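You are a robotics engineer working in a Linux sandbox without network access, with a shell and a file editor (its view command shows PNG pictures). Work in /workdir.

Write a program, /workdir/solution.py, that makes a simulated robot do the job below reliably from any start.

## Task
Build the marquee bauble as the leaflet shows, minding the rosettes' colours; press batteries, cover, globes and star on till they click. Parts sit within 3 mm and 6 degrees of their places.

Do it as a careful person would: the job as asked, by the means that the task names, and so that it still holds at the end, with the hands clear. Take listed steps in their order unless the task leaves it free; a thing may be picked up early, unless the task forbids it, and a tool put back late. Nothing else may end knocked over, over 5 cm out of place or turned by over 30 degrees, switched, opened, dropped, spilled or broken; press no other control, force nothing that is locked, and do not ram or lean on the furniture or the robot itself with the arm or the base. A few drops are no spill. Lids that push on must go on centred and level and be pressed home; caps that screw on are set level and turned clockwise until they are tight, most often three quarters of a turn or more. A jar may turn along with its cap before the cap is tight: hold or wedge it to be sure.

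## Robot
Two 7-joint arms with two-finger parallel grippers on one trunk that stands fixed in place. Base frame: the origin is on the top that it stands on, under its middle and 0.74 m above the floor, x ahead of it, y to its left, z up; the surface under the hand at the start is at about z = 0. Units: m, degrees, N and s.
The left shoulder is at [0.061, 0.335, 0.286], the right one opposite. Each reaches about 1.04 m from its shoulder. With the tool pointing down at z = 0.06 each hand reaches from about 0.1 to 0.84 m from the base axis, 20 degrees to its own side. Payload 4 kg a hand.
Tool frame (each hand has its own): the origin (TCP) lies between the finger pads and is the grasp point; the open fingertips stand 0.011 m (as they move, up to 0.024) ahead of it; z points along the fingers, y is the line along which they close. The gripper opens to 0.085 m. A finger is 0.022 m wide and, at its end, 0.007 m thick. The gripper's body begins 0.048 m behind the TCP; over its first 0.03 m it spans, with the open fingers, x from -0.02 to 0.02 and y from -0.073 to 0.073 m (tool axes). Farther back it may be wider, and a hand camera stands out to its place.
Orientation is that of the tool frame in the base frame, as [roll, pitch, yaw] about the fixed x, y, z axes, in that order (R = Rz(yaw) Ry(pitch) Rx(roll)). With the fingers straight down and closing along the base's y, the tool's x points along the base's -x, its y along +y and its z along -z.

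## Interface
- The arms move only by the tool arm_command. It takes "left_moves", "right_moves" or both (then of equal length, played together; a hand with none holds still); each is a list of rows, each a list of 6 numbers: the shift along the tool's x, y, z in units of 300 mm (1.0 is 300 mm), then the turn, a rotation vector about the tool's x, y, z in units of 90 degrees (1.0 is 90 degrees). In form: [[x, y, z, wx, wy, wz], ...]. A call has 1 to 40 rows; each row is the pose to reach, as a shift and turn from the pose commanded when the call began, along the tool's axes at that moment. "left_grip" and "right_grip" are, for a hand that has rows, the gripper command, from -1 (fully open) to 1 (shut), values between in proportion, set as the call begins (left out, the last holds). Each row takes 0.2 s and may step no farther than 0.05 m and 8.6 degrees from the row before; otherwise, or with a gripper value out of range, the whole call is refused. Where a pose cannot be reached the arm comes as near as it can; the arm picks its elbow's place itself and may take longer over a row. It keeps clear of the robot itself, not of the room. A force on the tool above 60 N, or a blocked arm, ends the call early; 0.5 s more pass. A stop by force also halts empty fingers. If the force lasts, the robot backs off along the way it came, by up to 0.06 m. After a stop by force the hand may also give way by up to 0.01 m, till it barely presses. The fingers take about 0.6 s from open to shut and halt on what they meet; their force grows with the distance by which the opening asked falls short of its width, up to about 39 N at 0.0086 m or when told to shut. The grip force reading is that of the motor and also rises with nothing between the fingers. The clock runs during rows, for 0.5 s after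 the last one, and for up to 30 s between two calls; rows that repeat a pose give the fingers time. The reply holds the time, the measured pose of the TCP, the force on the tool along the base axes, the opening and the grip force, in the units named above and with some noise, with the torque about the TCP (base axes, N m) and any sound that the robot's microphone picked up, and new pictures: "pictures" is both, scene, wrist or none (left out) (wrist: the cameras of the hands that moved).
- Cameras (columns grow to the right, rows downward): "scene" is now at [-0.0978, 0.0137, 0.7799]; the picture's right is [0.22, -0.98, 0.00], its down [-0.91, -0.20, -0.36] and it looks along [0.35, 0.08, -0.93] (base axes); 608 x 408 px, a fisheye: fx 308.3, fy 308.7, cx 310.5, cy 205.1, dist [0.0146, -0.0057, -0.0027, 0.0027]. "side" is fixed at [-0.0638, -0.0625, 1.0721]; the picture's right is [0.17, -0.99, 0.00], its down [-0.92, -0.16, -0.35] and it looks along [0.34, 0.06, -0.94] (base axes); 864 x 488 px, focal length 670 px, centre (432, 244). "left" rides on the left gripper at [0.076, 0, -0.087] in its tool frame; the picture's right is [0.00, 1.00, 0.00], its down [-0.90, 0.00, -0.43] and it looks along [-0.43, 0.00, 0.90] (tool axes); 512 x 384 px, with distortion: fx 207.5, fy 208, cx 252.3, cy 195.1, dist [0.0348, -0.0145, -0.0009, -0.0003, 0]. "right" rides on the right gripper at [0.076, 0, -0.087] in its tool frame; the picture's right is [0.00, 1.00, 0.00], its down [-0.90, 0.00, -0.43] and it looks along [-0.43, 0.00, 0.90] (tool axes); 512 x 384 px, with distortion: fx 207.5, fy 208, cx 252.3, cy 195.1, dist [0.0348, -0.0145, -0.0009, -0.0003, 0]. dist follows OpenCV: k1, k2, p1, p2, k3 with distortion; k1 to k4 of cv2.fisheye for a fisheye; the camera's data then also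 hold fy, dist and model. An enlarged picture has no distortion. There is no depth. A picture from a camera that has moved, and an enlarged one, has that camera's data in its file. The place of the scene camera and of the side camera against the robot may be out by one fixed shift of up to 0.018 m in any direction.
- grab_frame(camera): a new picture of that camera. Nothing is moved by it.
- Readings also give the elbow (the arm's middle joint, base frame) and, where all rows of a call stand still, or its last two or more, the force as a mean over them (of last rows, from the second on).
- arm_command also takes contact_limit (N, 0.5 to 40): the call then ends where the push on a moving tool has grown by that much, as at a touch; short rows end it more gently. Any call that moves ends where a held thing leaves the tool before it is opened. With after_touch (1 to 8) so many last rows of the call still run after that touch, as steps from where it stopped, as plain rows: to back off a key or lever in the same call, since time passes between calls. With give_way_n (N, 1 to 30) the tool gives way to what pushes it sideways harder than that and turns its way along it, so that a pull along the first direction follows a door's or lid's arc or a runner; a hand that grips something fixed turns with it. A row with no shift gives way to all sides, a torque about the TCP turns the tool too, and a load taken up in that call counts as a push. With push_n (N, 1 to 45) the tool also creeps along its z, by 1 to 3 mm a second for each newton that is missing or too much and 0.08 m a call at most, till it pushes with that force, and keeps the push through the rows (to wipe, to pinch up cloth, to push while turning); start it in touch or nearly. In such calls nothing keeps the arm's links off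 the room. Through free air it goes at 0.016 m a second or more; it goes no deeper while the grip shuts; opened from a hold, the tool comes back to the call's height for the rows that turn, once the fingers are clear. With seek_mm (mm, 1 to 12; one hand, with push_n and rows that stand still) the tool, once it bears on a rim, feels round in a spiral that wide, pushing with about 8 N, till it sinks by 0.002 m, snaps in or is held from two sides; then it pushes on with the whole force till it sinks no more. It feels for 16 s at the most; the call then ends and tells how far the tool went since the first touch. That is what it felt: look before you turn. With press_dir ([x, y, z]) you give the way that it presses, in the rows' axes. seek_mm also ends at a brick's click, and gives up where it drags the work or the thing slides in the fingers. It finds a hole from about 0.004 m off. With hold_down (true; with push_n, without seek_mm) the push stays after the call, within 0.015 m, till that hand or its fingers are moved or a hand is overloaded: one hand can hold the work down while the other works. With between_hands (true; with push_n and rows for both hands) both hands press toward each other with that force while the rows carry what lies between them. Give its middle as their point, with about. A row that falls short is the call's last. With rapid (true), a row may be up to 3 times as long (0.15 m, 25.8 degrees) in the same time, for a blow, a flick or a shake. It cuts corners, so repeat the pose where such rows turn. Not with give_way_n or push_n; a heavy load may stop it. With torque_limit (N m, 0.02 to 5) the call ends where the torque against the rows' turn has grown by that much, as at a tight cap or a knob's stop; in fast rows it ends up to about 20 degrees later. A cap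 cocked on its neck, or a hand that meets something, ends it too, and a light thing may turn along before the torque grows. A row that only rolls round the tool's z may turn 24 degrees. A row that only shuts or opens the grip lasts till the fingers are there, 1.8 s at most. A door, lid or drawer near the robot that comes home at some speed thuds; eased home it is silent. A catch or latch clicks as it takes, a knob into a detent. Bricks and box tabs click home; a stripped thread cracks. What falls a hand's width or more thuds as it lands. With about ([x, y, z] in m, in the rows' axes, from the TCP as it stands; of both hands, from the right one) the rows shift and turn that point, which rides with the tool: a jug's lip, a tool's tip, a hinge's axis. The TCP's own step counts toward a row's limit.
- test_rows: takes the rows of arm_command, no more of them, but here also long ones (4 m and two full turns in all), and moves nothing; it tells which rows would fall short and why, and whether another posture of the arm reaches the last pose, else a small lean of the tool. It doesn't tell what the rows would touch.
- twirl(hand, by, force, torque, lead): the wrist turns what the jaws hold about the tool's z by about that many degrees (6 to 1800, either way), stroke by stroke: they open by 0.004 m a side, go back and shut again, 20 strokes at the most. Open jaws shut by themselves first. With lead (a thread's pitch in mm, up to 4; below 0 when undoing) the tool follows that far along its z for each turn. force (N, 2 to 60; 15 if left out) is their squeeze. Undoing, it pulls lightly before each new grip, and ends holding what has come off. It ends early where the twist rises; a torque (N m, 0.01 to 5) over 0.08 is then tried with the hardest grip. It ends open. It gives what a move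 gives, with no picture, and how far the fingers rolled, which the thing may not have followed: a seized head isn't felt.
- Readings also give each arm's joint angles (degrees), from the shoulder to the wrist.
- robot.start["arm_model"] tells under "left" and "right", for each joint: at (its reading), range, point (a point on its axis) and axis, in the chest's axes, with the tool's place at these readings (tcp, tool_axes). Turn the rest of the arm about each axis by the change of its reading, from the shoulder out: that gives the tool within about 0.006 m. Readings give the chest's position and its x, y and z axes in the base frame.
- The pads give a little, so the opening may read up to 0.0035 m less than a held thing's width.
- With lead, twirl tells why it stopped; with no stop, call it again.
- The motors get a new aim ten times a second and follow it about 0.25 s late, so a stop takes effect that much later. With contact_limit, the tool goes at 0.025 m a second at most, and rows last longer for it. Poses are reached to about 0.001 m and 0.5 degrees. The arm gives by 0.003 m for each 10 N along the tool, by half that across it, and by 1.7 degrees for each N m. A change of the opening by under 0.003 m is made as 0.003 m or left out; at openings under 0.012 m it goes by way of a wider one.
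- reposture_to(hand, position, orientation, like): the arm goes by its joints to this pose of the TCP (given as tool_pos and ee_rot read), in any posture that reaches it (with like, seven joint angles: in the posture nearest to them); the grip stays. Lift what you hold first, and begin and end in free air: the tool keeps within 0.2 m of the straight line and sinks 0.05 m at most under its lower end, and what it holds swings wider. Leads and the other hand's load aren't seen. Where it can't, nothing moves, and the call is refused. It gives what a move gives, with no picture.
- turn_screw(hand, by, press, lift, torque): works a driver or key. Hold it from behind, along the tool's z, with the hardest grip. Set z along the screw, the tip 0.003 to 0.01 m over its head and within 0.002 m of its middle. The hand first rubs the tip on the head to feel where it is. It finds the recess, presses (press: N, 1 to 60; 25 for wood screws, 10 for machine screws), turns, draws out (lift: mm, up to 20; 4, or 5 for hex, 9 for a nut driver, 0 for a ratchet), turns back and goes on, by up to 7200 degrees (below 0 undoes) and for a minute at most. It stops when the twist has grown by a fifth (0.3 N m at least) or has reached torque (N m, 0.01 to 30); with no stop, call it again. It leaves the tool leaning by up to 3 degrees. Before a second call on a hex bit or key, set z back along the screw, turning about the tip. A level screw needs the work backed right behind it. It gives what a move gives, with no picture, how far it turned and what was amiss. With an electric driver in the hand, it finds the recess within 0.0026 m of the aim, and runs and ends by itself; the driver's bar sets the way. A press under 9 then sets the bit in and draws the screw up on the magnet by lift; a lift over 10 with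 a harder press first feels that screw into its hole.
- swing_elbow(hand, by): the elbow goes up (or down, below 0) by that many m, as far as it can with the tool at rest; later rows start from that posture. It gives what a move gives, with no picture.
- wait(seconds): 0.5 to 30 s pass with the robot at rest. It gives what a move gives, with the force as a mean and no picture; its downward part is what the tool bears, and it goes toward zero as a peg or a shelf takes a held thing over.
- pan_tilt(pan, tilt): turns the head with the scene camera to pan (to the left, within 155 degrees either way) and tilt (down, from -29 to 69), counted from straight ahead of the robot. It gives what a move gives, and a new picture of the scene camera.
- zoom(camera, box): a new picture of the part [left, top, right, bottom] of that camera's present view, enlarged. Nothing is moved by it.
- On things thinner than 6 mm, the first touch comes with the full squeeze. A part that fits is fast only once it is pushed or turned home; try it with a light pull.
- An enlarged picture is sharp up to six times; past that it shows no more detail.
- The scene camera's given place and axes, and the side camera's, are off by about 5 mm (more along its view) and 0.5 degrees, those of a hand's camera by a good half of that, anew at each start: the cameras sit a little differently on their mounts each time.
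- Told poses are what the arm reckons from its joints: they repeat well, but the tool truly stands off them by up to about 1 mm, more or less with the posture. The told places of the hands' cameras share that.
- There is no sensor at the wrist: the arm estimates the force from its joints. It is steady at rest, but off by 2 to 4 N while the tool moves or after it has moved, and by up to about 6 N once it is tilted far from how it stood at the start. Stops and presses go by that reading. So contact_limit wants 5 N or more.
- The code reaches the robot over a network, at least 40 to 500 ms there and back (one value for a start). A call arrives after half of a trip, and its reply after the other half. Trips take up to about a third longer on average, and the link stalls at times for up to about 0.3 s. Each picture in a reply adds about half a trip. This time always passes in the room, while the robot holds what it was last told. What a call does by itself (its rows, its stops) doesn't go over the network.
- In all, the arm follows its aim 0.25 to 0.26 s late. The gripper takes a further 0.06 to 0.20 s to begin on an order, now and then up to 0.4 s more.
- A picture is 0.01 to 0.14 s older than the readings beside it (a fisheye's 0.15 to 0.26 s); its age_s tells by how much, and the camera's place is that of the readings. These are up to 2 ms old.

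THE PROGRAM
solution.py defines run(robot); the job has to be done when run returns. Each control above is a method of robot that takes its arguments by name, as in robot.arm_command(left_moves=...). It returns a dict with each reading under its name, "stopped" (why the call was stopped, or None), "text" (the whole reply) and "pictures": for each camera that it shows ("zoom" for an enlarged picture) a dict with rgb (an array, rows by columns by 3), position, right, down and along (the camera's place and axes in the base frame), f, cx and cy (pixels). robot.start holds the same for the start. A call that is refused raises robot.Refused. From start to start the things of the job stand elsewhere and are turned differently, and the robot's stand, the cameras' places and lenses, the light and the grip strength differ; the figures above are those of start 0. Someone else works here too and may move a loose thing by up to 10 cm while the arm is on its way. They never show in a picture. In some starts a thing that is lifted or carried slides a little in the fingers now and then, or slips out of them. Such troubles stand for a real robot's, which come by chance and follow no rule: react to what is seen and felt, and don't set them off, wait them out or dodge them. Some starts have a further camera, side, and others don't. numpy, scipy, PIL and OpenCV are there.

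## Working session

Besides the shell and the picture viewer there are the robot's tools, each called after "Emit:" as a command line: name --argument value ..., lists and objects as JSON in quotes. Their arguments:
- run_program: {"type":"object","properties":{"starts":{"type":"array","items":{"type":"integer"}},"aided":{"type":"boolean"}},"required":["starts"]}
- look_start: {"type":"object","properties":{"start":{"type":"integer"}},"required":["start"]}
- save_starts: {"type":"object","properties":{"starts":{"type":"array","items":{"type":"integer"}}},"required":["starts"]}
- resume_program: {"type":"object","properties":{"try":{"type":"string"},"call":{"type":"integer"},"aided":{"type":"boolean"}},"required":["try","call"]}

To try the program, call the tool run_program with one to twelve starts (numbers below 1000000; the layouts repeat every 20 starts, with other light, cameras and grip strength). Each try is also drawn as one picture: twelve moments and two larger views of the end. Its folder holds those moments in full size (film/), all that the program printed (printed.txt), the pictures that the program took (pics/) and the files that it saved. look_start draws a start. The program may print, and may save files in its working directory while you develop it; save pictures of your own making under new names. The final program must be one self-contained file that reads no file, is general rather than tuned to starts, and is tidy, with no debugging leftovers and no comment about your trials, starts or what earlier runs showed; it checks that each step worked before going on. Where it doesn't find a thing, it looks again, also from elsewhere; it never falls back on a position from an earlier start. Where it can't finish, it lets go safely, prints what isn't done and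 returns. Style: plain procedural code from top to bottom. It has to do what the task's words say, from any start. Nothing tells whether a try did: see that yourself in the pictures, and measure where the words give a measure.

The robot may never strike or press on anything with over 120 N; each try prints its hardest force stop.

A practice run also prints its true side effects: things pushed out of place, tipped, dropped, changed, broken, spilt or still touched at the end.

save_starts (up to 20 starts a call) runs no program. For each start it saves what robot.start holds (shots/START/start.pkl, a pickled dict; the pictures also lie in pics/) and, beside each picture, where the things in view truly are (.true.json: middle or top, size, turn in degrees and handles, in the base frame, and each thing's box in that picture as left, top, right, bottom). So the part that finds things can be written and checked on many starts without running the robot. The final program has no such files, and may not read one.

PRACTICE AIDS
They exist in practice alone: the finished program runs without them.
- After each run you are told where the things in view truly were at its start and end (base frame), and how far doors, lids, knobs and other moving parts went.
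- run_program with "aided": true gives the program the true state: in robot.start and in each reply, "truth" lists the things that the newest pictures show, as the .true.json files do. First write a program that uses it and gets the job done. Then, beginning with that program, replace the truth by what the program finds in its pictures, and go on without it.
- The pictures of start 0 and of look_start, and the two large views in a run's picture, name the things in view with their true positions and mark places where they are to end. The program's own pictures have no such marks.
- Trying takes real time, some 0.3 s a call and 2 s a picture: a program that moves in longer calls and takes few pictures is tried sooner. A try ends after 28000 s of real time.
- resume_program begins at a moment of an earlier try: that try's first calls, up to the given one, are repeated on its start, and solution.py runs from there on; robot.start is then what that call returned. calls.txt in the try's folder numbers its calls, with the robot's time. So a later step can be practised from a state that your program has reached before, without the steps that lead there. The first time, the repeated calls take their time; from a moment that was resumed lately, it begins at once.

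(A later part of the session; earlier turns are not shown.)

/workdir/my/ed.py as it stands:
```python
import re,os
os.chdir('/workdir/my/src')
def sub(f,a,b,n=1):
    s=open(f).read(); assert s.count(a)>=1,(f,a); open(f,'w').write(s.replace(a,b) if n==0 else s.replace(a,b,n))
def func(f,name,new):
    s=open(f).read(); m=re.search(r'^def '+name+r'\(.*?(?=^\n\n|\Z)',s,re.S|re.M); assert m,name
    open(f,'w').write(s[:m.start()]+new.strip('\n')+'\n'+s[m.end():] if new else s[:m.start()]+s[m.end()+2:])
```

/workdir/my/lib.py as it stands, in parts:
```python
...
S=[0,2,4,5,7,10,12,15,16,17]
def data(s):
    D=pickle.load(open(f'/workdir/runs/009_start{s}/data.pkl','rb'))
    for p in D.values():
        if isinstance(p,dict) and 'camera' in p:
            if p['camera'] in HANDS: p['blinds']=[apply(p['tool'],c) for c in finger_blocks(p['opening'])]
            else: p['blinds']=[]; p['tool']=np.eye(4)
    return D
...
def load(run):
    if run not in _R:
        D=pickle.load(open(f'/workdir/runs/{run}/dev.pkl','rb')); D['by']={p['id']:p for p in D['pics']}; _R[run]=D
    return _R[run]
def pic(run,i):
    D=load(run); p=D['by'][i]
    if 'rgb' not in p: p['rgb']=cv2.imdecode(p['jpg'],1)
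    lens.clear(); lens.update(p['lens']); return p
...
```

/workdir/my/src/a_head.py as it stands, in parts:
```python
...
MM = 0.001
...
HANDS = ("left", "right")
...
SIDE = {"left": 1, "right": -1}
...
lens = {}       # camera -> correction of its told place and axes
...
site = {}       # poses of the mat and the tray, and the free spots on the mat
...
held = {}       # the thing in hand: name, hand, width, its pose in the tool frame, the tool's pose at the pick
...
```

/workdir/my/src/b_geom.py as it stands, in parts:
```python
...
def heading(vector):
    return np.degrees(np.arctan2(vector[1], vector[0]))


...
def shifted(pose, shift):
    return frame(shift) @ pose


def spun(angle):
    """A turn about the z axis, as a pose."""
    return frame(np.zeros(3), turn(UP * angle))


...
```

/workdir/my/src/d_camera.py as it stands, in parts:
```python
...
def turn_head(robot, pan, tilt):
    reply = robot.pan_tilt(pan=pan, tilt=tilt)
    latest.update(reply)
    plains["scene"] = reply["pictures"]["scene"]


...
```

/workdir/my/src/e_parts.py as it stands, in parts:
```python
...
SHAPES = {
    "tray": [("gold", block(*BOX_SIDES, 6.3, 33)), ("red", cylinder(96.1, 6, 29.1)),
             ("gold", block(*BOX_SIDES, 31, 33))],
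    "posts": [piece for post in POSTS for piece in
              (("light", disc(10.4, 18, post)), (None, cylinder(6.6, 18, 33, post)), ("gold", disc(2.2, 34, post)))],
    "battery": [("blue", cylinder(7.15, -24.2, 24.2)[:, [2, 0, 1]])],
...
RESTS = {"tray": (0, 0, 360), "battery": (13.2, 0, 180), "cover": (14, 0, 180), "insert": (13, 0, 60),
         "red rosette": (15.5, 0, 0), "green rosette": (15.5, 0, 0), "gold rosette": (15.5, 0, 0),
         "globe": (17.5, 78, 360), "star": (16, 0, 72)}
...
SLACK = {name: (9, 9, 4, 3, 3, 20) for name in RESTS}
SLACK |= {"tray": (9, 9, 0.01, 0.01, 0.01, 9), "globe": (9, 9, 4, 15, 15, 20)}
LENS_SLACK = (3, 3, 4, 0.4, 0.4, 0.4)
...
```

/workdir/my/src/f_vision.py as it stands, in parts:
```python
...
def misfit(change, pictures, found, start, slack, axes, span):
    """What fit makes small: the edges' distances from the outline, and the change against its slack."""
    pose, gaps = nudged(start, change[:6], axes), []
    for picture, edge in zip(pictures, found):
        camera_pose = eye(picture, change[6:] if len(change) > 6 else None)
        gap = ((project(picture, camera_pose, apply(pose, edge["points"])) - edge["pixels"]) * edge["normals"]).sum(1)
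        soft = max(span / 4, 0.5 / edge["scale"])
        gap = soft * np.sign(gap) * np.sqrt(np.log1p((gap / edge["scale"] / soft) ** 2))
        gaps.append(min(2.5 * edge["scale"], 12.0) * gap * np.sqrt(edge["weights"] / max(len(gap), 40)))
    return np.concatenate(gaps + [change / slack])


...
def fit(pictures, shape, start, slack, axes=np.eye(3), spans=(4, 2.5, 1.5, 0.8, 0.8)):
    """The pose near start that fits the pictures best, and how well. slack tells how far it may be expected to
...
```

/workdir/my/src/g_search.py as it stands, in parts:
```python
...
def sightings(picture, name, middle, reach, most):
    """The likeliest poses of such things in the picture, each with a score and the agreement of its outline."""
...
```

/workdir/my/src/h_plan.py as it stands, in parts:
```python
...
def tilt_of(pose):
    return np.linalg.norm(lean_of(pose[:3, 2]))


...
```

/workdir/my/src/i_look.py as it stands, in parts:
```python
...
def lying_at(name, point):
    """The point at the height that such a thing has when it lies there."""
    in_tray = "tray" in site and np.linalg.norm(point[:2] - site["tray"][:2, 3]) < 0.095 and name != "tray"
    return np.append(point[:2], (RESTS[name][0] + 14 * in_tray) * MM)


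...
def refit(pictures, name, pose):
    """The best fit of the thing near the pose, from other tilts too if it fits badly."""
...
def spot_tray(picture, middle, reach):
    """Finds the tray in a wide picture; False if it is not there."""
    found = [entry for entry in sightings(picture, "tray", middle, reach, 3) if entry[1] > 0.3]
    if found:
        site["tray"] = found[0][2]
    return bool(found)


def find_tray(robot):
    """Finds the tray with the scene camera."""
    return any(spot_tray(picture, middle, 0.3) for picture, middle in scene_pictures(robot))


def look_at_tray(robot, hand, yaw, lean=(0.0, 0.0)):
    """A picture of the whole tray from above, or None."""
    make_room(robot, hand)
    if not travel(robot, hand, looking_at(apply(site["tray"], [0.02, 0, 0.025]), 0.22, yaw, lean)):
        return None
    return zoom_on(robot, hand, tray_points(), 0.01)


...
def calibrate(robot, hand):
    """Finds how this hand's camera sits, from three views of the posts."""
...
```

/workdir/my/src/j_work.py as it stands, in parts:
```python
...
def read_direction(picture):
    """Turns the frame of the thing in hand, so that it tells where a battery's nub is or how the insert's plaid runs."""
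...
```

```bash
cd /workdir/my && python3 - <<'E'
from ed import *
func('i_look.py','sight_posts','''
def sight_posts(robot, hand):
    """Finds the tray exactly by its rim, box and posts; gives the picture, or None."""
    picture = look_at_tray(robot, hand, -SIDE[hand] * 110)
    if picture is None or not spot_tray(picture, site["tray"][:3, 3], 0.12):
        return None
    tray, quality = fit([picture], SHAPES["posts"], site["tray"], SLACK["tray"], spans=(5, 3, 1.5, 0.8, 0.8))
    if quality > 0.5:
        site["tray"] = tray
    return picture
''')
func('i_look.py','get_bearings','''
def get_bearings(robot):
    """Finds the tray and calibrates the cameras on it."""
    turn_head(robot, 0, 62)
    if not find_tray(robot):
        return False
    seen = site["mat"] = site["tray"]
    if not all(calibrate(robot, hand) or calibrate(robot, hand) for hand in HANDS):
        return False
    lens["scene"] = np.append((site["tray"] - seen)[:2, 3] / MM, np.zeros(4))
    site["mat"] = site["tray"]
    return True
''')
E
cat > t_y.py <<'E'
from lib import *
import lib
cal=pickle.load(open('cal.pkl','rb'))
for s in S[:5]:
    D=data(s)
    for h in HANDS:
        lens.clear(); pics=[D[f'cal_{h}{i}'] for i in range(3)]
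        pose,q=fit(pics,SHAPES['posts'],shifted(cal[s,h][1],[.003,-.002,0]),SLACK['tray']+LENS_SLACK,spans=(7,5,3,1.5,.8,.8))
        print(s,h,(pose-cal[s,h][1])[:3,3]/MM,lens[h],lens[h]-cal[s,h][0],round(q,2))
run='010_start2'; D=load(run); site.update(D['site'])
for i in (24,67,72,76,80,96,101,105,143,199,202):
    p=pic(run,i); st=[f for f in D['fits'] if f[0]==[i]][0][2]
    r=[refit([p],'battery',x[2]) for x in sightings(p,'battery',lying_at('battery',st[:3,3]),.04,3)]
    print(i,[(round(q,2),round(x[2,3]/MM),round(x[2,0]*57)) for x,q in r])
for i,name in ((43,'battery'),(326,'insert')):
    p=pic(run,i); f=[f for f in D['fits'] if f[0]==[i]][0]; measured=lambda h:p['tool']; lib.measured=measured
    for a in (0,60,120) if name=='insert' else (0,180):
        held.update(name=name,hand='left',pose=np.linalg.inv(p['tool'])@f[4]@spun(a)); read_direction(p); print(name,heading((p['tool']@held['pose'])[:3,0]))
E
python3 t_y.py & python3 t_find3.py 0; wait
```

```text
0 left [ 0.01 -0.01 -0.  ] [ 2.55  1.31 -1.52 -0.09  0.1  -0.03] [-0.36 -0.05 -0.1  -0.    0.11 -0.03] 0.98
0 right [-0.    0.03 -0.  ] [ 1.13  1.26 -4.45 -0.09 -0.04 -0.04] [-0.62  0.04 -0.07  0.02  0.18 -0.01] 0.89
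2 left [ 0.01 -0.01  0.  ] [-2.5   0.21  3.78  0.01 -0.1  -0.  ] [-0.47 -0.36 -0.51 -0.1   0.19 -0.01] 0.98
2 right [ 0.    0.01 -0.  ] [-1.27 -1.21 -0.54  0.05 -0.1   0.03] [-0.27  0.3  -0.16  0.1   0.1  -0.02] 0.94
4 left [0.01 0.   0.  ] [-0.09 -0.7   1.35  0.03  0.01  0.02] [-0.27  0.04 -0.23  0.03  0.1  -0.05] 0.98
4 right [ 0.01  0.   -0.  ] [ 0.33  2.73 -0.32 -0.12 -0.04 -0.07] [-0.69 -0.77 -0.42 -0.21  0.23 -0.01] 0.96
5 left [ 0.   -0.01 -0.  ] [ 2.79  1.03  0.69 -0.09  0.13 -0.03] [-0.68  0.29 -0.38  0.07  0.22  0.02] 0.98
5 right [-0.01  0.02 -0.  ] [-0.17  0.28 -0.75 -0.01 -0.06 -0.01] [-0.56 -0.16 -0.31 -0.04  0.18 -0.01] 0.87
7 left [0.01 0.01 0.  ] [-1.15 -2.25  3.6   0.12 -0.    0.06] [-0.18  0.26 -0.3   0.05  0.09  0.04] 0.97
7 right [-0.02  0.02 -0.  ] [-1.   -0.36  1.23  0.02 -0.07  0.  ] [-0.43  0.09 -0.35 -0.02  0.16  0.1 ] 0.97
24 [(np.float64(0.9), 15, 1)]
67 [(np.float64(0.48), 14, 14), (np.float64(0.36), 14, -2), (np.float64(0.25), 13, 0)]
72 [(np.float64(0.45), 13, 12), (np.float64(0.38), 13, 0), (np.float64(0.41), 13, 14)]
76 [(np.float64(0.48), 13, 0), (np.float64(0.44), 13, 12), (np.float64(0.26), 13, 0)]
80 [(np.float64(0.49), 13, 0), (np.float64(0.44), 13, 0), (np.float64(0.25), 13, 0)]
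96 [(np.float64(0.48), 13, 14), (np.float64(0.37), 13, -13), (np.float64(0.27), 13, -11)]
101 [(np.float64(0.42), 13, 0), (np.float64(0.46), 13, 12), (np.float64(0.19), 13, -14)]
105 [(np.float64(0.44), 13, 0), (np.float64(0.31), 13, 14), (np.float64(0.19), 13, 0)]
143 [(np.float64(0.43), 13, 14), (np.float64(0.38), 13, 0), (np.float64(0.38), 13, 0)]
199 [(np.float64(0.83), 14, 0)]
202 [(np.float64(0.85), 16, 0)]
battery 88.73487700439601
battery 88.73487700439601
insert -0.3397521217048664
insert 179.6602478782951
insert 179.6602478782951
0  glob:92 87 87 78 59 (29) (24) (22) (21) star:66 (13) inse:33 (3) batt:71 70 (44) (35) gold:75 66 (10)
    gl:90/100(+0,-0) gl:60/95(-8,+1) gl:80/100(+0,-0) gl:82/100(-1,-1) gl:91/98(+0,-0) gl:92/100(+0,-0) st:63/93 in:26/55 ba:70/94 co:80/99 ro:78/94
4  glob:92 80 72 46 35 (22) (22) (22) (19) star:70 (14) inse:28 (4) batt:71 70 (46) (39) gold:78 76 (12)
    gl:91/98(-1,-0) gl:62/90(-25,+1) gl:64/96(-9,+2) gl:72/98(-3,+2) gl:81/100(-1,+0) gl:88/100(-1,+0) st:66/93 in:21/52 ba:73/96 co:51/66 ro:77/92
7  glob:91 88 86 82 81 63 (22) (22) (17) star:60 (13) inse:31 (2) batt:69 65 (33) (32) gold:79 78 (15)
    gl:85/100(-1,-0) gl:56/92(+0,+0) gl:74/82(+0,-0) gl:81/93(-8,-0) gl:91/100(-1,-0) gl:88/100(-1,-0) st:63/100 in:32/65 ba:71/96 co:82/100 ro:78/93
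12  glob:91 86 81 78 75 34 (26) (19) (19) star:57 (13) inse:28 (4) batt:74 66 (42) (38) gold:59 54 (11)
    gl:83/96(+0,+0) gl:90/98(+0,+0) gl:77/94(-1,+0) gl:69/97(+0,+0) gl:62/95(-1,+1) gl:75/98(-1,+1) st:57/90 in:25/50 ba:70/96 co:80/98 ro:79/94
16  glob:93 89 87 56 43 37 (23) (18) (17) star:42 (15) inse:36 (3) batt:73 73 (39) (34) gold:52 43 (9)
    gl:63/98(-3,+1) gl:82/98(-1,-0) gl:87/100(+0,-0) gl:85/98(-1,-0) gl:75/85(-1,-0) gl:90/100(+0,-0) st:43/61 in:25/55 ba:69/94 co:80/98 ro:76/92
```

```bash
cd /workdir/my && python3 - <<'E'
from ed import *
sub('f_vision.py','[change / slack])','[np.arcsinh(change / slack)])')
sub('e_parts.py','''SLACK |= {"tray": (9, 9, 0.01, 0.01, 0.01, 9), "globe"''','''SLACK |= {"tray": (9, 9, 0.01, 0.01, 0.01, 9), "insert": (9, 9, 9, 9, 9, 20), "globe"''')
E
cat > t_y2.py <<'E'
from lib import *
cal=pickle.load(open('cal.pkl','rb'))
for s in S[int(sys.argv[1])::2]:
    D=data(s); lens.clear(); site.clear(); site['mat']=site['tray']=cal[s,'right'][1]; txt=''
    for h in HANDS: lens[h]=cal[s,h][0]
    for k in ['star','insert','bat0','cover','ros0','ros2']:
        p=D[k]; name={'bat0':'battery','ros2':'gold rosette','ros0':'red rosette'}.get(k,k); c=np.r_[p['truth']['centre'][:2],RESTS[name][0]*MM]
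        R=[refit([p],name,x[2]) for x in sightings(p,name,c+[.008,.005,0],.04 if k!='cover' else .08,2) if x[1]>.35]
        txt+=f' {k[:2]}:'+(('%d z%.1f t%.0f/%s'%(100*R[0][1],R[0][0][2,3]/MM,tilt_of(R[0][0]),p['truth'].get('tilt'))) if R else 'NONE')
    print(s,txt)
E
python3 t_y2.py 0 & python3 t_y2.py 1; wait; python3 t_y.py | tail -16 | head -11
```

```text
2  st:92 z13.1 t0/0 in:93 z15.8 t5/5 ba:96 z13.1 t0/9 co:98 z17.2 t0/None ro:94 z15.4 t1/0 ro:93 z16.2 t1/0
5  st:96 z13.5 t1/0 in:86 z10.5 t5/5 ba:96 z12.8 t0/9 co:100 z9.4 t1/None ro:92 z15.5 t1/0 ro:90 z16.6 t1/0
10  st:95 z14.4 t0/0 in:85 z13.4 t5/5 ba:93 z13.7 t0/9 co:99 z17.3 t0/None ro:92 z15.8 t1/0 ro:94 z16.7 t1/0
15  st:91 z12.8 t1/0 in:89 z12.5 t5/5 ba:95 z13.0 t0/9 co:99 z9.8 t1/None ro:94 z15.4 t1/0 ro:95 z16.0 t1/0
17  st:93 z14.1 t1/0 in:80 z14.1 t5/5 ba:91 z13.7 t0/9 co:97 z18.2 t1/None ro:95 z15.1 t1/0 ro:94 z16.2 t1/0
0  st:93 z13.5 t1/0 in:87 z11.1 t5/5 ba:94 z13.0 t0/9 co:98 z17.3 t0/None ro:93 z15.5 t1/0 ro:92 z16.8 t1/0
4  st:93 z14.1 t1/0 in:86 z11.8 t5/5 ba:96 z13.8 t0/9 co:98 z15.5 t7/None ro:92 z15.4 t1/0 ro:93 z16.4 t1/0
7  st:100 z20.8 t0/0 in:89 z10.4 t4/4 ba:96 z14.2 t1/9 co:98 z17.4 t0/None ro:93 z14.8 t1/0 ro:93 z16.1 t1/0
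12  st:90 z13.4 t1/0 in:85 z14.4 t5/5 ba:96 z12.1 t0/9 co:98 z17.1 t0/None ro:93 z15.6 t1/0 ro:92 z16.6 t1/0
16  st:82 z14.8 t16/15 in:86 z12.9 t5/5 ba:94 z12.9 t0/9 co:98 z17.8 t0/None ro:95 z15.1 t1/0 ro:94 z16.0 t1/0
24 [(np.float64(0.9), 15, 1)]
67 [(np.float64(0.42), 14, 0), (np.float64(0.37), 14, -2), (np.float64(0.25), 13, 0)]
72 [(np.float64(0.75), 56, 0), (np.float64(0.76), 56, -1), (np.float64(0.72), 56, 12)]
76 [(np.float64(0.77), 52, 0), (np.float64(0.77), 53, 0), (np.float64(0.26), 13, 0)]
80 [(np.float64(0.8), 53, 1), (np.float64(0.8), 53, 1), (np.float64(0.25), 13, 0)]
96 [(np.float64(0.48), 13, 14), (np.float64(0.37), 13, -13), (np.float64(0.27), 13, -11)]
101 [(np.float64(0.73), 55, 0), (np.float64(0.74), 55, 0), (np.float64(0.47), 13, 12)]
105 [(np.float64(0.73), 55, 0), (np.float64(0.71), 55, 0), (np.float64(0.31), 13, 14)]
143 [(np.float64(0.76), 54, 12), (np.float64(0.69), 54, 0), (np.float64(0.5), 56, -13)]
199 [(np.float64(0.83), 14, 0)]
202 [(np.float64(0.86), 16, 0)]
```

```bash
cd /workdir; wc -l my/src/*.py my/dev.py; cat my/mk.sh; cat my/src/a_head.py my/src/b_geom.py my/src/c_motion.py
```

```text
   44 my/src/a_head.py
   80 my/src/b_geom.py
  187 my/src/c_motion.py
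   50 my/src/d_camera.py
  128 my/src/e_parts.py
  132 my/src/f_vision.py
  101 my/src/g_search.py
  118 my/src/h_plan.py
  165 my/src/i_look.py
  352 my/src/j_work.py
   68 my/dev.py
 1425 total
cd /workdir; cat my/src/*.py > solution.py; [ "$1" = final ] || cat my/dev.py $1 >> solution.py; python3 -c "import solution" ; rm -f log.txt; wc -l solution.py
"""Builds the marquee bauble: batteries, cover, insert, rosettes, globes and star, in the leaflet's order."""
import functools
import itertools
import re

import cv2
import numpy as np
from scipy.ndimage import map_coordinates, maximum_filter
from scipy.optimize import least_squares
from scipy.spatial.transform import Rotation

MM = 0.001
UP = np.array([0.0, 0.0, 1.0])
HANDS = ("left", "right")

# The robot.
SHOULDER = {"left": np.array([0.061, 0.335, 0.286]), "right": np.array([0.061, -0.335, 0.286])}
SIDE = {"left": 1, "right": -1}
WRIST_BEHIND_TCP = 0.31
WRIST_REACH = (0.25, 0.705)
CAMERA_IN_TOOL = np.array([0.076, 0.0, -0.0865])
CAMERA_AXES_IN_TOOL = np.array([[0.0, -0.903, -0.43], [1.0, 0.0, 0.0], [0.0, -0.43, 0.903]])
FULL_OPENING = 0.085
PARKED_JOINTS = [-45.0, 10.0, -25.0, 104.0, 4.0, 72.0, 110.0]

# The way of working.
CARRY_HEIGHT = 0.125    # of the TCP, on the way from one place to another
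STAND_OFF = 0.07        # how far short of a thing the hand takes its last look
STANDING_LEAN = 62      # the most that the tool leans to stand a globe on its neck
ROOMY = 15.0            # a gap in millimetres that is as good as any
SURE_SCORE = 0.35       # sightings over this count as obstacles
GOOD_FIT = 0.7          # the share of an outline that a close look has to bear out

# What the program knows at the moment; filled in as it goes.
aim = {}        # hand -> commanded pose of the TCP
latest = {}     # the newest readings
lens = {}       # camera -> correction of its told place and axes
plains = {}     # camera -> its newest plain picture
site = {}       # poses of the mat and the tray, and the free spots on the mat
bumps = []      # places where the fingertips met something unseen
loose = {}      # name -> scores and poses of such things as were seen lying about
placed = []     # name and pose in the tray's frame of what has been built in
held = {}       # the thing in hand: name, hand, width, its pose in the tool frame, the tool's pose at the pick
clicks = []     # the times at which something was heard to snap home


# ---------------------------------------------------------------- geometry

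def unit(vector):
    return vector / np.linalg.norm(vector, axis=-1, keepdims=True)


def wrap(angle, period=360.0):
    return (angle + period / 2) % period - period / 2


def heading(vector):
    return np.degrees(np.arctan2(vector[1], vector[0]))


def level(angle):
    """The level unit vector with that heading."""
    return np.array([np.cos(np.radians(angle)), np.sin(np.radians(angle)), 0.0])


def turn(vector):
    """The rotation matrix of a rotation vector in degrees."""
    return Rotation.from_rotvec(vector, degrees=True).as_matrix()


def turn_vector(matrix):
    return Rotation.from_matrix(matrix).as_rotvec(degrees=True)


def frame(position, axes=None):
    """A pose as a 4 x 4 matrix."""
    pose = np.eye(4)
    pose[:3, 3] = position
    if axes is not None:
        pose[:3, :3] = axes
    return pose


def apply(pose, points):
    return np.asarray(points) @ pose[:3, :3].T + pose[:3, 3]


def shifted(pose, shift):
    return frame(shift) @ pose


def spun(angle):
    """A turn about the z axis, as a pose."""
    return frame(np.zeros(3), turn(UP * angle))


def leaning(lean):
    """The rotation that tips the vertical towards the level vector lean, by its length in degrees."""
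    return turn([-lean[1], lean[0], 0.0])


def lean_of(axis):
    """The lean that tips the vertical onto this axis."""
    sine = np.hypot(axis[0], axis[1])
    return axis[:2] / max(sine, 1e-9) * np.degrees(np.arctan2(sine, axis[2]))


def tool_axes(yaw, lean=(0.0, 0.0)):
    """Fingers down, the camera on the side that yaw points to, the wrist leaning towards lean."""
    return leaning(lean) @ np.column_stack([level(yaw), level(yaw - 90), -UP])


def yaw_and_lean(pose):
    lean = lean_of(-pose[:3, 2])
    return heading(leaning(lean).T @ pose[:3, 0]), lean


def wrist_of(pose):
    return pose[:3, 3] - WRIST_BEHIND_TCP * pose[:3, 2]


def fingertip(opening):
    """How far the fingertips stand ahead of the TCP."""
    return np.interp(opening, [0, 0.015, 0.027, 0.042, 0.06, 0.085], [24, 24, 23.5, 22, 19, 11]) * MM


# ---------------------------------------------------------------- moving

def measured(hand):
    axes = Rotation.from_euler("xyz", latest[hand + "_ee_rot"], degrees=True).as_matrix()
    return frame(latest[hand + "_tool_pos"], axes)


def opening(hand):
    return latest[hand + "_opening"]


def twist(hand, pose):
    """About what the last joint reads at this pose."""
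    bearing = heading(wrist_of(pose) - SHOULDER[hand])
    return wrap(SIDE[hand] * (bearing - yaw_and_lean(pose)[0]) - 20)


def within_reach(hand, pose):
    return WRIST_REACH[0] <= np.linalg.norm(wrist_of(pose) - SHOULDER[hand]) <= WRIST_REACH[1]


def stretch(start, goal, step, sweep, extra_turn=0.0):
    """Poses from start to goal, at most step apart and turning by at most sweep."""
    yaw, lean = yaw_and_lean(start)
    goal_yaw, goal_lean = yaw_and_lean(goal)
    yaw_change = wrap(goal_yaw - yaw) + extra_turn
    shift = goal[:3, 3] - start[:3, 3]
    angle = abs(yaw_change) + np.linalg.norm(goal_lean - lean)
    count = int(max(1, np.ceil(np.linalg.norm(shift) / step), np.ceil(angle / sweep)))
    return [frame(start[:3, 3] + part * shift, tool_axes(yaw + part * yaw_change, lean + part * (goal_lean - lean)))
            for part in np.arange(1, count + 1) / count]


def route(hand, goal):
    """A way through free air that keeps the wrist off the shoulder and its last joint off the stops."""
    start = aim[hand]
    now = latest[hand + "_joint angles"][6]
    bearings = [heading(wrist_of(pose) - SHOULDER[hand]) for pose in (start, goal)]
    yaw_change = wrap(yaw_and_lean(goal)[0] - yaw_and_lean(start)[0])
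    then = now + wrap(twist(hand, start) - now) + SIDE[hand] * (wrap(bearings[1] - bearings[0]) - yaw_change)
    poses = stretch(start, goal, 0.05, 15.0, SIDE[hand] * (then - wrap(then)))
    for pose in poses[:-1]:
        gap = wrist_of(pose) - SHOULDER[hand]
        least = np.sqrt(max(WRIST_REACH[0] ** 2 - gap[2] ** 2, 0.0))
        pose[:2, 3] += unit(gap[:2]) * max(0.0, least - np.linalg.norm(gap[:2]))
    return poses


def as_rows(start, poses):
    rows, before = [], np.zeros(3)
    for pose in poses:
        step = np.linalg.inv(start) @ pose
        vector = turn_vector(step[:3, :3])
        other = vector - 360 * vector / max(np.linalg.norm(vector), 1e-9)
        before = other if np.linalg.norm(other - before) < np.linalg.norm(vector - before) - 90 else vector
        rows.append([float(value) for value in np.concatenate([step[:3, 3] / 0.3, before / 90])])
    return rows


def can_follow(robot, hand, poses):
    """Whether the arm gets through these poses, and can still turn a little either way at the last."""
    poses = poses[::-1][::1 + len(poses) // 38][::-1] + [poses[-1] @ spun(angle) for angle in (8, -8)]
    return "fall short" not in robot.test_rows(**{hand + "_moves": as_rows(aim[hand], poses)})["text"]


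def play(robot, hand, poses, width=None, **options):
    """One arm_command through these poses; keeps track of the commanded pose."""
    start, goal = aim[hand], poses[-1]
    if width is not None:
        options[hand + "_grip"] = float(np.clip(1 - 2 * width / FULL_OPENING, -1, 1))
    reply = robot.arm_command(**{hand + "_moves": as_rows(start, poses)}, **options)
    latest.update(reply)
    if re.search(r"heard:.*(snap|click)", reply["text"]):
        clicks.append(reply["time_s"])
    now = measured(hand)
    way = goal[:3, 3] - start[:3, 3]
    if reply["stopped"] and "row's line" in reply["stopped"] and np.linalg.norm(way) > MM:
        aim[hand] = frame(start[:3, 3] + unit(way) * ((now - start)[:3, 3] @ unit(way)), goal[:3, :3])
    elif reply["stopped"]:
        aim[hand] = now
    else:
        aim[hand] = goal
    return reply


def off_by(hand, pose):
    """How far the tool stands from a pose, in metres and degrees."""
    gap = np.linalg.inv(pose) @ measured(hand)
    return np.linalg.norm(gap[:3, 3]), np.linalg.norm(turn_vector(gap[:3, :3]))


def follow(robot, hand, poses, width=None, **options):
    """Plays a way of any length and comes to rest; False if the tool did not get there."""
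    poses = poses + poses[-1:]
    while poses:
        turned = np.cumsum([np.linalg.norm(turn_vector(a[:3, :3].T @ b[:3, :3]))
                            for a, b in zip([aim[hand]] + poses, poses)])
        count = min(40, np.searchsorted(turned, 170.0))
        if play(robot, hand, poses[:count], width, **options)["stopped"]:
            return False
        poses = poses[count:]
    distance, angle = off_by(hand, aim[hand])
    if distance > 3 * MM or angle > 2:
        aim[hand] = measured(hand)
        return False
    return True


def move(robot, hand, goal, width=None, step=0.03):
    """Goes straight to a pose nearby."""
    return any(follow(robot, hand, stretch(aim[hand], goal, step, 8.0), width) for _ in range(2))


def corrected(hand, goal):
    """The pose to command for a goal nearby, allowing for how far the arm stands off its present aim."""
    return aim[hand] @ np.linalg.inv(measured(hand)) @ goal


def home_in(robot, hand, goal, way):
    """Comes up to a pose along this way, in two steps that take out the arm's error."""
    return all(move(robot, hand, corrected(hand, shifted(goal, -part * way))) for part in (0.006, 0.0))


def feel(robot, hand, goal, force=7.0):
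    """Goes slowly to a pose nearby and stops at a touch; gives how far short of it the tool stands, in millimetres."""
    way, goal_to_command = unit((goal - measured(hand))[:3, 3]), corrected(hand, goal)
    play(robot, hand, stretch(aim[hand], goal_to_command, 4 * MM, 8.0) + [goal_to_command], contact_limit=force)
    return (goal - measured(hand))[:3, 3] @ way / MM


def back_off(robot, hand, shift):
    """Draws the tool away from where it stands."""
    move(robot, hand, shifted(measured(hand), shift))


def raised(pose):
    return shifted(pose, UP * max(0.0, CARRY_HEIGHT - pose[2, 3]))


def rise(robot, hand):
    if aim[hand][2, 3] < CARRY_HEIGHT - 0.03:
        move(robot, hand, raised(aim[hand]), step=0.04)


def swing(robot, hand, goal, width=None):
    """Goes to a raised pose through free air, and keeps back from the leaflet on the way."""
    rise(robot, hand)
    if np.linalg.norm((goal - aim[hand])[:3]) > 0.3:
        for pose in (aim[hand], goal):
            if pose[0, 3] > 0.53:
                follow(robot, hand, route(hand, shifted(pose, [0.5 - pose[0, 3], 0, 0.02])), rapid=True)
    return any(follow(robot, hand, route(hand, goal), width, rapid=True) for _ in range(2))


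def turned_over(hand):
    """Whether the wrist has got into a posture that leaves its joints little room."""
    joints = latest[hand + "_joint angles"]
    return joints[5] < 0 or abs(joints[4]) > 135


def park(robot, hand, afresh=False):
    """Takes the hand out of the way, and if need be the arm back to its usual posture."""
    goal = frame([0.33, SIDE[hand] * 0.50, 0.30], tool_axes(-SIDE[hand] * 90))
    there = off_by(hand, goal)[0] < 0.02 or swing(robot, hand, goal)
    if afresh or not there or turned_over(hand):
        angles = Rotation.from_matrix(goal[:3, :3]).as_euler("xyz", degrees=True)
        latest.update(robot.reposture_to(hand=hand, position=goal[:3, 3].tolist(), orientation=angles.tolist(),
                                         like=PARKED_JOINTS))
        aim[hand] = measured(hand)


def travel(robot, hand, goal, width=None):
    """Goes to a raised pose; where the arm falls short of it, once more from its usual posture."""
    if swing(robot, hand, goal, width):
        return True
    park(robot, hand, afresh=True)
    return swing(robot, hand, goal, width)


def set_grip(robot, hand, width):
    play(robot, hand, [aim[hand]], width)


def make_room(robot, hand):
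    park(robot, HANDS[1 - HANDS.index(hand)])
```

```bash
cd /workdir; cat my/src/d_camera.py my/src/e_parts.py my/src/f_vision.py
```

```text
# ---------------------------------------------------------------- pictures

def camera_axes(picture):
    left, _, right = np.linalg.svd(np.column_stack([picture["right"], picture["down"], picture["along"]]))
    return left @ right


def plain_pixels(picture, camera_pose, points):
    """Where points lie in a camera's plain picture, well enough to aim a zoom."""
    x, y, z = apply(np.linalg.inv(camera_pose), points).T
    radius = np.maximum(np.hypot(x, y), 1e-9)
    angle = np.arctan2(radius, z)
    bent = angle if picture.get("model") == "fisheye" else np.tan(np.minimum(angle, 1.2))
    return picture["f"] * np.column_stack([x, y]) * (bent / radius)[:, None] + [picture["cx"], picture["cy"]]


def zoom_on(robot, camera, points, margin):
    """An enlarged picture that shows these points with a margin around them."""
    plain = plains[camera]
    if camera in HANDS:
        camera_pose = measured(camera) @ frame(CAMERA_IN_TOOL, CAMERA_AXES_IN_TOOL)
    else:
        camera_pose = frame(plain["position"], camera_axes(plain))
    points = np.atleast_2d(points)
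    pixels = plain_pixels(plain, camera_pose, points)
    size = np.array(plain["rgb"].shape[1::-1], float)
    half = np.ptp(pixels, axis=0) / 2 + plain["f"] * margin / np.linalg.norm(points.mean(0) - camera_pose[:3, 3])
    shape = size if camera in HANDS else np.full(2, size[0])
    half = np.minimum(shape * max(np.max(half / shape), 1 / 12), size / 2)
    middle = np.clip((pixels.min(0) + pixels.max(0)) / 2, half, size - half)
    box = [int(round(value)) for value in np.concatenate([middle - half, middle + half])]
    picture = robot.zoom(camera=camera, box=box)["pictures"]["zoom"]
    if camera not in HANDS:
        return dict(picture, camera=camera, tool=np.eye(4), blinds=[])
    fingers = [apply(measured(camera), corners) for corners in finger_blocks(opening(camera))]
    return dict(picture, camera=camera, tool=measured(camera), blinds=fingers)


def turn_head(robot, pan, tilt):
    reply = robot.pan_tilt(pan=pan, tilt=tilt)
    latest.update(reply)
    plains["scene"] = reply["pictures"]["scene"]


def looking_at(point, distance, yaw, lean=(0.0, 0.0)):
    """The tool's pose that has the point in the middle of its camera's picture."""
    axes = tool_axes(yaw, lean)
    return frame(point - axes @ (CAMERA_IN_TOOL + distance * CAMERA_AXES_IN_TOOL[:, 2]), axes)


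# ---------------------------------------------------------------- shapes

def prism(corners, bottom, top):
    """The corners of an upright prism, from millimetres."""
    return np.array([[x, y, z] for x, y in corners for z in (bottom, top)]) * MM


def cylinder(radius, bottom, top, middle=(0.0, 0.0)):
    angles = np.linspace(0, 2 * np.pi, 32 + int(radius), endpoint=False)
    return prism(radius * np.column_stack([np.cos(angles), np.sin(angles)]) + middle, bottom, top)


def block(xs, ys, bottom, top):
    return prism([(x, y) for x in xs for y in ys], bottom, top)


def ball(radius):
    heights = np.linspace(-1, 1, 1500)
    angles = np.arange(len(heights)) * np.pi * (3 - np.sqrt(5))
    rings = np.sqrt(1 - heights ** 2)
    return radius * MM * np.column_stack([rings * np.cos(angles), rings * np.sin(angles), heights])


def disc(radius, height, middle=(0.0, 0.0)):
    return cylinder(radius, height - 0.05, height, middle)


def star_point(angle, tip, notch):
    corners = [tip * level(angle), notch * level(angle + 36), np.zeros(3), notch * level(angle - 36)]
    return prism([corner[:2] for corner in corners], -0.7, 0)


# What sets a piece off from its surroundings: weights of its shares of red, green and blue, and of its brightness.
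# Where a tint has two sets of weights, either may show the edge.
TINTS = {"red": [(1, -1, 0, 0)], "green": [(-1, 1, 0, 0)], "blue": [(-1, 0, 1, 0)], "gold": [(0, 1.5, -1.5, 0)],
         "wood": [(0.7, 0.7, -1.4, 0)], "light": [(0, 0, 0, 0.4)], "dark": [(0, 0, 0, -0.4)],
         "glitter": [(0, 1.2, -1.2, 0), (0, 0, 0, 0.5)], "white": [(0, 0, 0, 1.2), (0, 0, 0, -1.2)]}

# The tray's frame: on the table under its middle, x towards the battery box. Sizes are in millimetres.
POST_ANGLES = (30, -30, -90, -150, 150, 90)
POSTS = [60 * level(angle)[:2] for angle in POST_ANGLES]
BOX_AHEAD = 126.8
BOX_SIDES = ((BOX_AHEAD - 34, BOX_AHEAD + 34), (-31, 31))

# Each thing as convex pieces in its own frame. Later pieces hide earlier ones; those without a tint only hide.
SHAPES = {
    "tray": [("gold", block(*BOX_SIDES, 6.3, 33)), ("red", cylinder(96.1, 6, 29.1)),
             ("gold", block(*BOX_SIDES, 31, 33))],
    "posts": [piece for post in POSTS for piece in
              (("light", disc(10.4, 18, post)), (None, cylinder(6.6, 18, 33, post)), ("gold", disc(2.2, 34, post)))],
    "battery": [("blue", cylinder(7.15, -24.2, 24.2)[:, [2, 0, 1]])],
    "cover": [("gold", block((-34, 34), (-28.4, 28.4), -2.5, 0)), ("gold", block((-19, 19), (-7, 7), 0, 10))],
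    "insert": [("light", disc(91, 0))] + [("dark", disc(6.85, 0, post)) for post in POSTS]
              + [("wood", cylinder(8.75, 0, 17))],
    "red rosette": [("red", cylinder(20, -2, 2))],
    "green rosette": [("green", cylinder(19.85, -2, 2))],
    "gold rosette": [("gold", cylinder(20, -2, 2))],
    "globe": [("white", ball(13.5)), ("white", cylinder(9.05, -19.5, -9))],
    "star": [("glitter", star_point(angle, 24.9, 13.6)) for angle in range(0, 360, 72)],
}

# How a thing lies about: its usual height, its tilt, and the turn after which it looks the same (0: any turn).
RESTS = {"tray": (0, 0, 360), "battery": (13.2, 0, 180), "cover": (14, 0, 180), "insert": (13, 0, 60),
         "red rosette": (15.5, 0, 0), "green rosette": (15.5, 0, 0), "gold rosette": (15.5, 0, 0),
         "globe": (17.5, 78, 360), "star": (16, 0, 72)}

# How far off a rough pose may be: along x, y and z in millimetres, and about them in degrees.
SLACK = {name: (9, 9, 4, 3, 3, 20) for name in RESTS}
SLACK |= {"tray": (9, 9, 0.01, 0.01, 0.01, 9), "insert": (9, 9, 9, 9, 9, 20), "globe": (9, 9, 4, 15, 15, 20)}
LENS_SLACK = (3, 3, 4, 0.4, 0.4, 0.4)

# Shares of red, green and blue in a thing's colour, and the half axes of an oval on it that shows the colour.
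COLOURS = {"battery": (0.2, 0.36, 0.44), "cover": (0.46, 0.37, 0.17), "star": (0.46, 0.36, 0.18),
           "red rosette": (0.58, 0.21, 0.21), "green rosette": (0.26, 0.44, 0.3), "gold rosette": (0.48, 0.36, 0.16),
           "globe": (0.35, 0.335, 0.315), "insert": (0.35, 0.335, 0.315), "tray": (0.55, 0.23, 0.22)}
INSIDE = {"battery": (21, 5, 0), "cover": (18, 15, 0), "star": (9, 9, 0), "red rosette": (14, 14, 0),
          "green rosette": (14, 14, 0), "gold rosette": (14, 14, 0), "insert": (35, 35, 0), "tray": (30, 30, 0)}

# What stands around the tray, in its frame: the mat, the leaflet that leans back from its foot, and the wall.
MAT = block((-107, 185), (-397, 397), 0, 6)
LEAFLET_AHEAD, LEAFLET_HALF, LEAFLET_TOP, LEAFLET_SLOPE = 204, 215, 260, 0.577
WALL_AHEAD = 390


def finger_blocks(width):
    """The fingers' rough shape in the tool frame."""
    inner, tip = width / 2 / MM, fingertip(width) / MM
    return [block((-half, half), (side * inner, side * (inner + thick)), tip - back, tip - front)
            for side in (-1, 1) for half, thick, front, back in ((11, 7, 0, 10), (11, 13, 10, 42), (19, 30, 42, 72))]


def hand_blocks(width):
    """The rough shape of the fingers, the gripper's body, the wrist and the camera."""
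    half = 40 + 0.4 * width / MM
    return finger_blocks(width) + [block((-22, 22), (-half, half), -80, -46), block((-46, 46), (-46, 46), -320, -80),
                                   block((50, 110), (-28, 28), -128, -72)]


def tray_solids():
    """The tray's floor, posts and rim and the box's walls, as convex pieces."""
    (near, far), (right, left) = BOX_SIDES
    rim = [prism([radius * level(angle + side)[:2] for radius in (93, 96.5) for side in (0, 15)], 6, 29)
           for angle in range(0, 360, 15)]
    walls = [block(xs, (right, left), 6, 33) for xs in ((near, near + 3.5), (far - 3.5, far))]
    walls += [block((near, far), ys, 6, 33) for ys in ((right, right + 3.5), (left - 3.5, left))]
    posts = [cylinder(radius, 9, top, post) for post in POSTS for radius, top in ((10.4, 18), (6.3, 34))]
    return [cylinder(96, 6, 9), cylinder(12, 9, 18), block(*BOX_SIDES, 6, 20)] + rim + walls + posts


GLOBE_LENGTH = 33.0

# How each thing is held: the point between the pads, the width there, how much less the jaws are asked for,
# how far the fingertips may reach past the point, the sides for the camera, and how far the tool may lean.
ROUND = range(0, 360, 15)
GRIPS = {"battery": ((0, 0, 0), 14.3, 9, (3.5,), (0, 180), 15),
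         "cover": ((0, 0, 6), 14.1, 9, (3.5,), (0, 180), 10),
         "insert": ((0, 0, 11), 17.6, 9, (7,), ROUND, 15),
         "globe": ((0, 0, 0), 27, 4, (6.5, 4.5), ROUND, 30),
         "star": ((3.2, 0, -2.75), 43.4, 5, (5.5, 4), (90, 270), 35)}
GRIPS |= {name: ((0, 0, 0), 40, 3, (3.2, 1.2), ROUND, 15) for name in SHAPES if "rosette" in name}

# How each thing goes in: its height when it rests in its seat, how far above that it begins to mate,
# how high over its origin it is pressed (None: it only lies there), and the turn after which it fits as well.
SEATS = {"battery": (29.5, 5, 7.2, 360), "cover": (35.5, 4, 10, 180), "insert": (21, 16, None, 180),
         "globe": (47, 6, 13.5, 15), "star": (48, 6, 0, 72)}
SEATS |= {name: (23, 13, None, 15) for name in SHAPES if "rosette" in name}


# ---------------------------------------------------------------- fitting shapes to pictures

def nudged(pose, change, axes=np.eye(3)):
    """The pose shifted (mm) and turned (degrees) about its own origin, along the given axes."""
    return frame(pose[:3, 3] + axes @ change[:3] * MM, turn(axes @ change[3:]) @ pose[:3, :3])


def eye(picture, change=None):
    """The true pose of a picture's camera."""
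    change = lens.get(picture["camera"], np.zeros(6)) if change is None else change
    return nudged(frame(picture["position"], camera_axes(picture)), change, picture["tool"][:3, :3])


def project(picture, camera_pose, points):
    local = (points - camera_pose[:3, 3]) @ camera_pose[:3, :3]
    return picture["f"] * local[..., :2] / np.maximum(local[..., 2:], 0.01) + [picture["cx"], picture["cy"]]


def on_plane(picture, camera_pose, pixels, height):
    rays = np.insert((pixels - [picture["cx"], picture["cy"]]) / picture["f"], 2, 1.0, axis=-1) @ camera_pose[:3, :3].T
    return camera_pose[:3, 3] + rays * (height - camera_pose[2, 3]) / rays[..., 2:]


def tinted(picture, weights):
    """How strongly each pixel answers to a tint's weights."""
    if weights not in picture:
        rgb = cv2.GaussianBlur(picture["rgb"].astype(np.float32), (0, 0), 0.8) + 12
        total = rgb.sum(axis=2)
        picture[weights] = 0.25 * np.tanh(rgb @ np.float32(weights[:3]) / total / 0.25) + weights[3] * np.log(total)
    return picture[weights]


def sample(image, pixels):
    return map_coordinates(image, [pixels[..., 1], pixels[..., 0]], order=1, mode="nearest")


def hull_of(pixels):
    """The outline of a convex piece: its corners' numbers, the corners, and the sides' lengths and outward normals."""
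    order = cv2.convexHull(pixels.astype(np.float32), returnPoints=False)[:, 0]
    sides = np.roll(pixels[order], -1, axis=0) - pixels[order]
    lengths = np.maximum(np.linalg.norm(sides, axis=1), 1e-9)
    return order, pixels[order], lengths, sides[:, ::-1] * [1, -1] / lengths[:, None]


def within(hull, pixels, margin=0.0):
    _, corners, _, normals = hull
    return (pixels @ normals.T - (corners * normals).sum(axis=1)).max(axis=1) < margin


def outline(picture, shape, pose, clipped=True):
    """Points along the shape's visible outline: in its own frame, their normals in the picture, and their tints."""
    camera_pose = eye(picture)
    scale = picture["f"] * MM / np.linalg.norm(pose[:3, 3] - camera_pose[:3, 3])
    hulls = [hull_of(project(picture, camera_pose, apply(pose, corners))) for _, corners in shape]
    blinds = [hull_of(project(picture, camera_pose, corners)) for corners in picture["blinds"] if clipped]
    found = []
    for number, ((tint, corners), (order, _, lengths, normals)) in enumerate(zip(shape, hulls)):
        marks = np.append(0.0, np.cumsum(lengths))
        places = np.arange(0.5, marks[-1], max(2.0, 1.2 * scale))
        points = np.column_stack([np.interp(places, marks, row) for row in corners[np.append(order, order[0])].T])
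        normals = normals[np.searchsorted(marks, places) - 1]
        pixels = project(picture, camera_pose, apply(pose, points))
        shown = np.full(len(points), tint is not None)
        for other, hull in enumerate(hulls):
            if other > number or (other < number and shape[other][0] == tint):
                shown &= ~within(hull, pixels + 0.7 * scale * normals)
        for hull in blinds:
            shown &= ~within(hull, pixels, 1.5 * scale)
        if clipped:
            shown &= np.all((pixels > 3) & (pixels < np.array(picture["rgb"].shape[1::-1]) - 4), axis=1)
        found.append((points[shown], normals[shown], np.full(shown.sum(), str(tint))))
    return [np.concatenate(column) for column in zip(*found)] + [scale]


def edges(picture, shape, pose, span):
    """Seeks the edge within span millimetres of each outline point."""
    points, normals, tints, scale = outline(picture, shape, pose)
    pixels = project(picture, eye(picture), apply(pose, points))
    reach = int(max(span * scale, 2.0)) + 2
    steps = np.arange(-reach, reach + 1.0)
    offsets, strengths = np.zeros(len(points)), np.zeros(len(points))
    for tint in np.unique(tints):
        chosen = tints == tint
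        across = pixels[chosen, None] + steps[:, None] * normals[chosen, None]
        along = normals[chosen, None, ::-1] * [1, -1]
        profiles = np.mean([[sample(tinted(picture, weights), across + side * along) for weights in TINTS[tint]]
                            for side in (-1.5, 0, 1.5)], axis=0)
        fall = (profiles[..., :-2] - profiles[..., 2:]).max(axis=0)
        before, here, after = fall[:, :-2], fall[:, 1:-1], fall[:, 2:]
        merit = np.where((here >= before) & (here > after), here, 0) * np.exp(-(steps[2:-2] / reach) ** 2)
        best = np.arange(len(merit)), merit.argmax(axis=1)
        bend = np.minimum(before[best] - 2 * here[best] + after[best], -1e-9)
        offsets[chosen] = steps[2:-2][best[1]] + np.clip((before[best] - after[best]) / (2 * bend), -0.5, 0.5)
        strengths[chosen] = merit[best]
    return {"points": points, "normals": normals, "pixels": pixels + offsets[:, None] * normals, "scale": scale,
            "offsets": offsets, "weights": np.clip(strengths / 0.03, 0, 1)}


def misfit(change, pictures, found, start, slack, axes, span):
    """What fit makes small: the edges' distances from the outline, and the change against its slack."""
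    pose, gaps = nudged(start, change[:6], axes), []
    for picture, edge in zip(pictures, found):
        camera_pose = eye(picture, change[6:] if len(change) > 6 else None)
        gap = ((project(picture, camera_pose, apply(pose, edge["points"])) - edge["pixels"]) * edge["normals"]).sum(1)
        soft = max(span / 4, 0.5 / edge["scale"])
        gap = soft * np.sign(gap) * np.sqrt(np.log1p((gap / edge["scale"] / soft) ** 2))
        gaps.append(min(2.5 * edge["scale"], 12.0) * gap * np.sqrt(edge["weights"] / max(len(gap), 40)))
    return np.concatenate(gaps + [np.arcsinh(change / slack)])


def agreement(picture, shape, pose):
    """The share of the shape's outline that the picture bears out."""
    edge = edges(picture, shape, pose, 2.5)
    whole = len(outline(picture, shape, pose, clipped=False)[0])
    near = np.abs(edge["offsets"]) < max(0.5 * edge["scale"], 1.0)
    return (near * edge["weights"]).sum() / max(len(near), 0.3 * whole, 1)


def fit(pictures, shape, start, slack, axes=np.eye(3), spans=(4, 2.5, 1.5, 0.8, 0.8)):
    """The pose near start that fits the pictures best, and how well. slack tells how far it may be expected to
    shift and turn along the axes; with six more values, the camera's correction is found as well."""
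    change, pose = np.append(np.zeros(6), lens.get(pictures[0]["camera"], np.zeros(6)))[:len(slack)], start
    for span in spans:
        found = [edges(picture, shape, pose, span) for picture in pictures]
        change = least_squares(misfit, change, method="lm", xtol=1e-4,
                               args=(pictures, found, start, np.array(slack, float), axes, span)).x
        pose = nudged(start, change[:6], axes)
        if len(change) > 6:
            lens[pictures[0]["camera"]] = change[6:]
    return pose, np.mean([agreement(picture, shape, pose) for picture in pictures])
```

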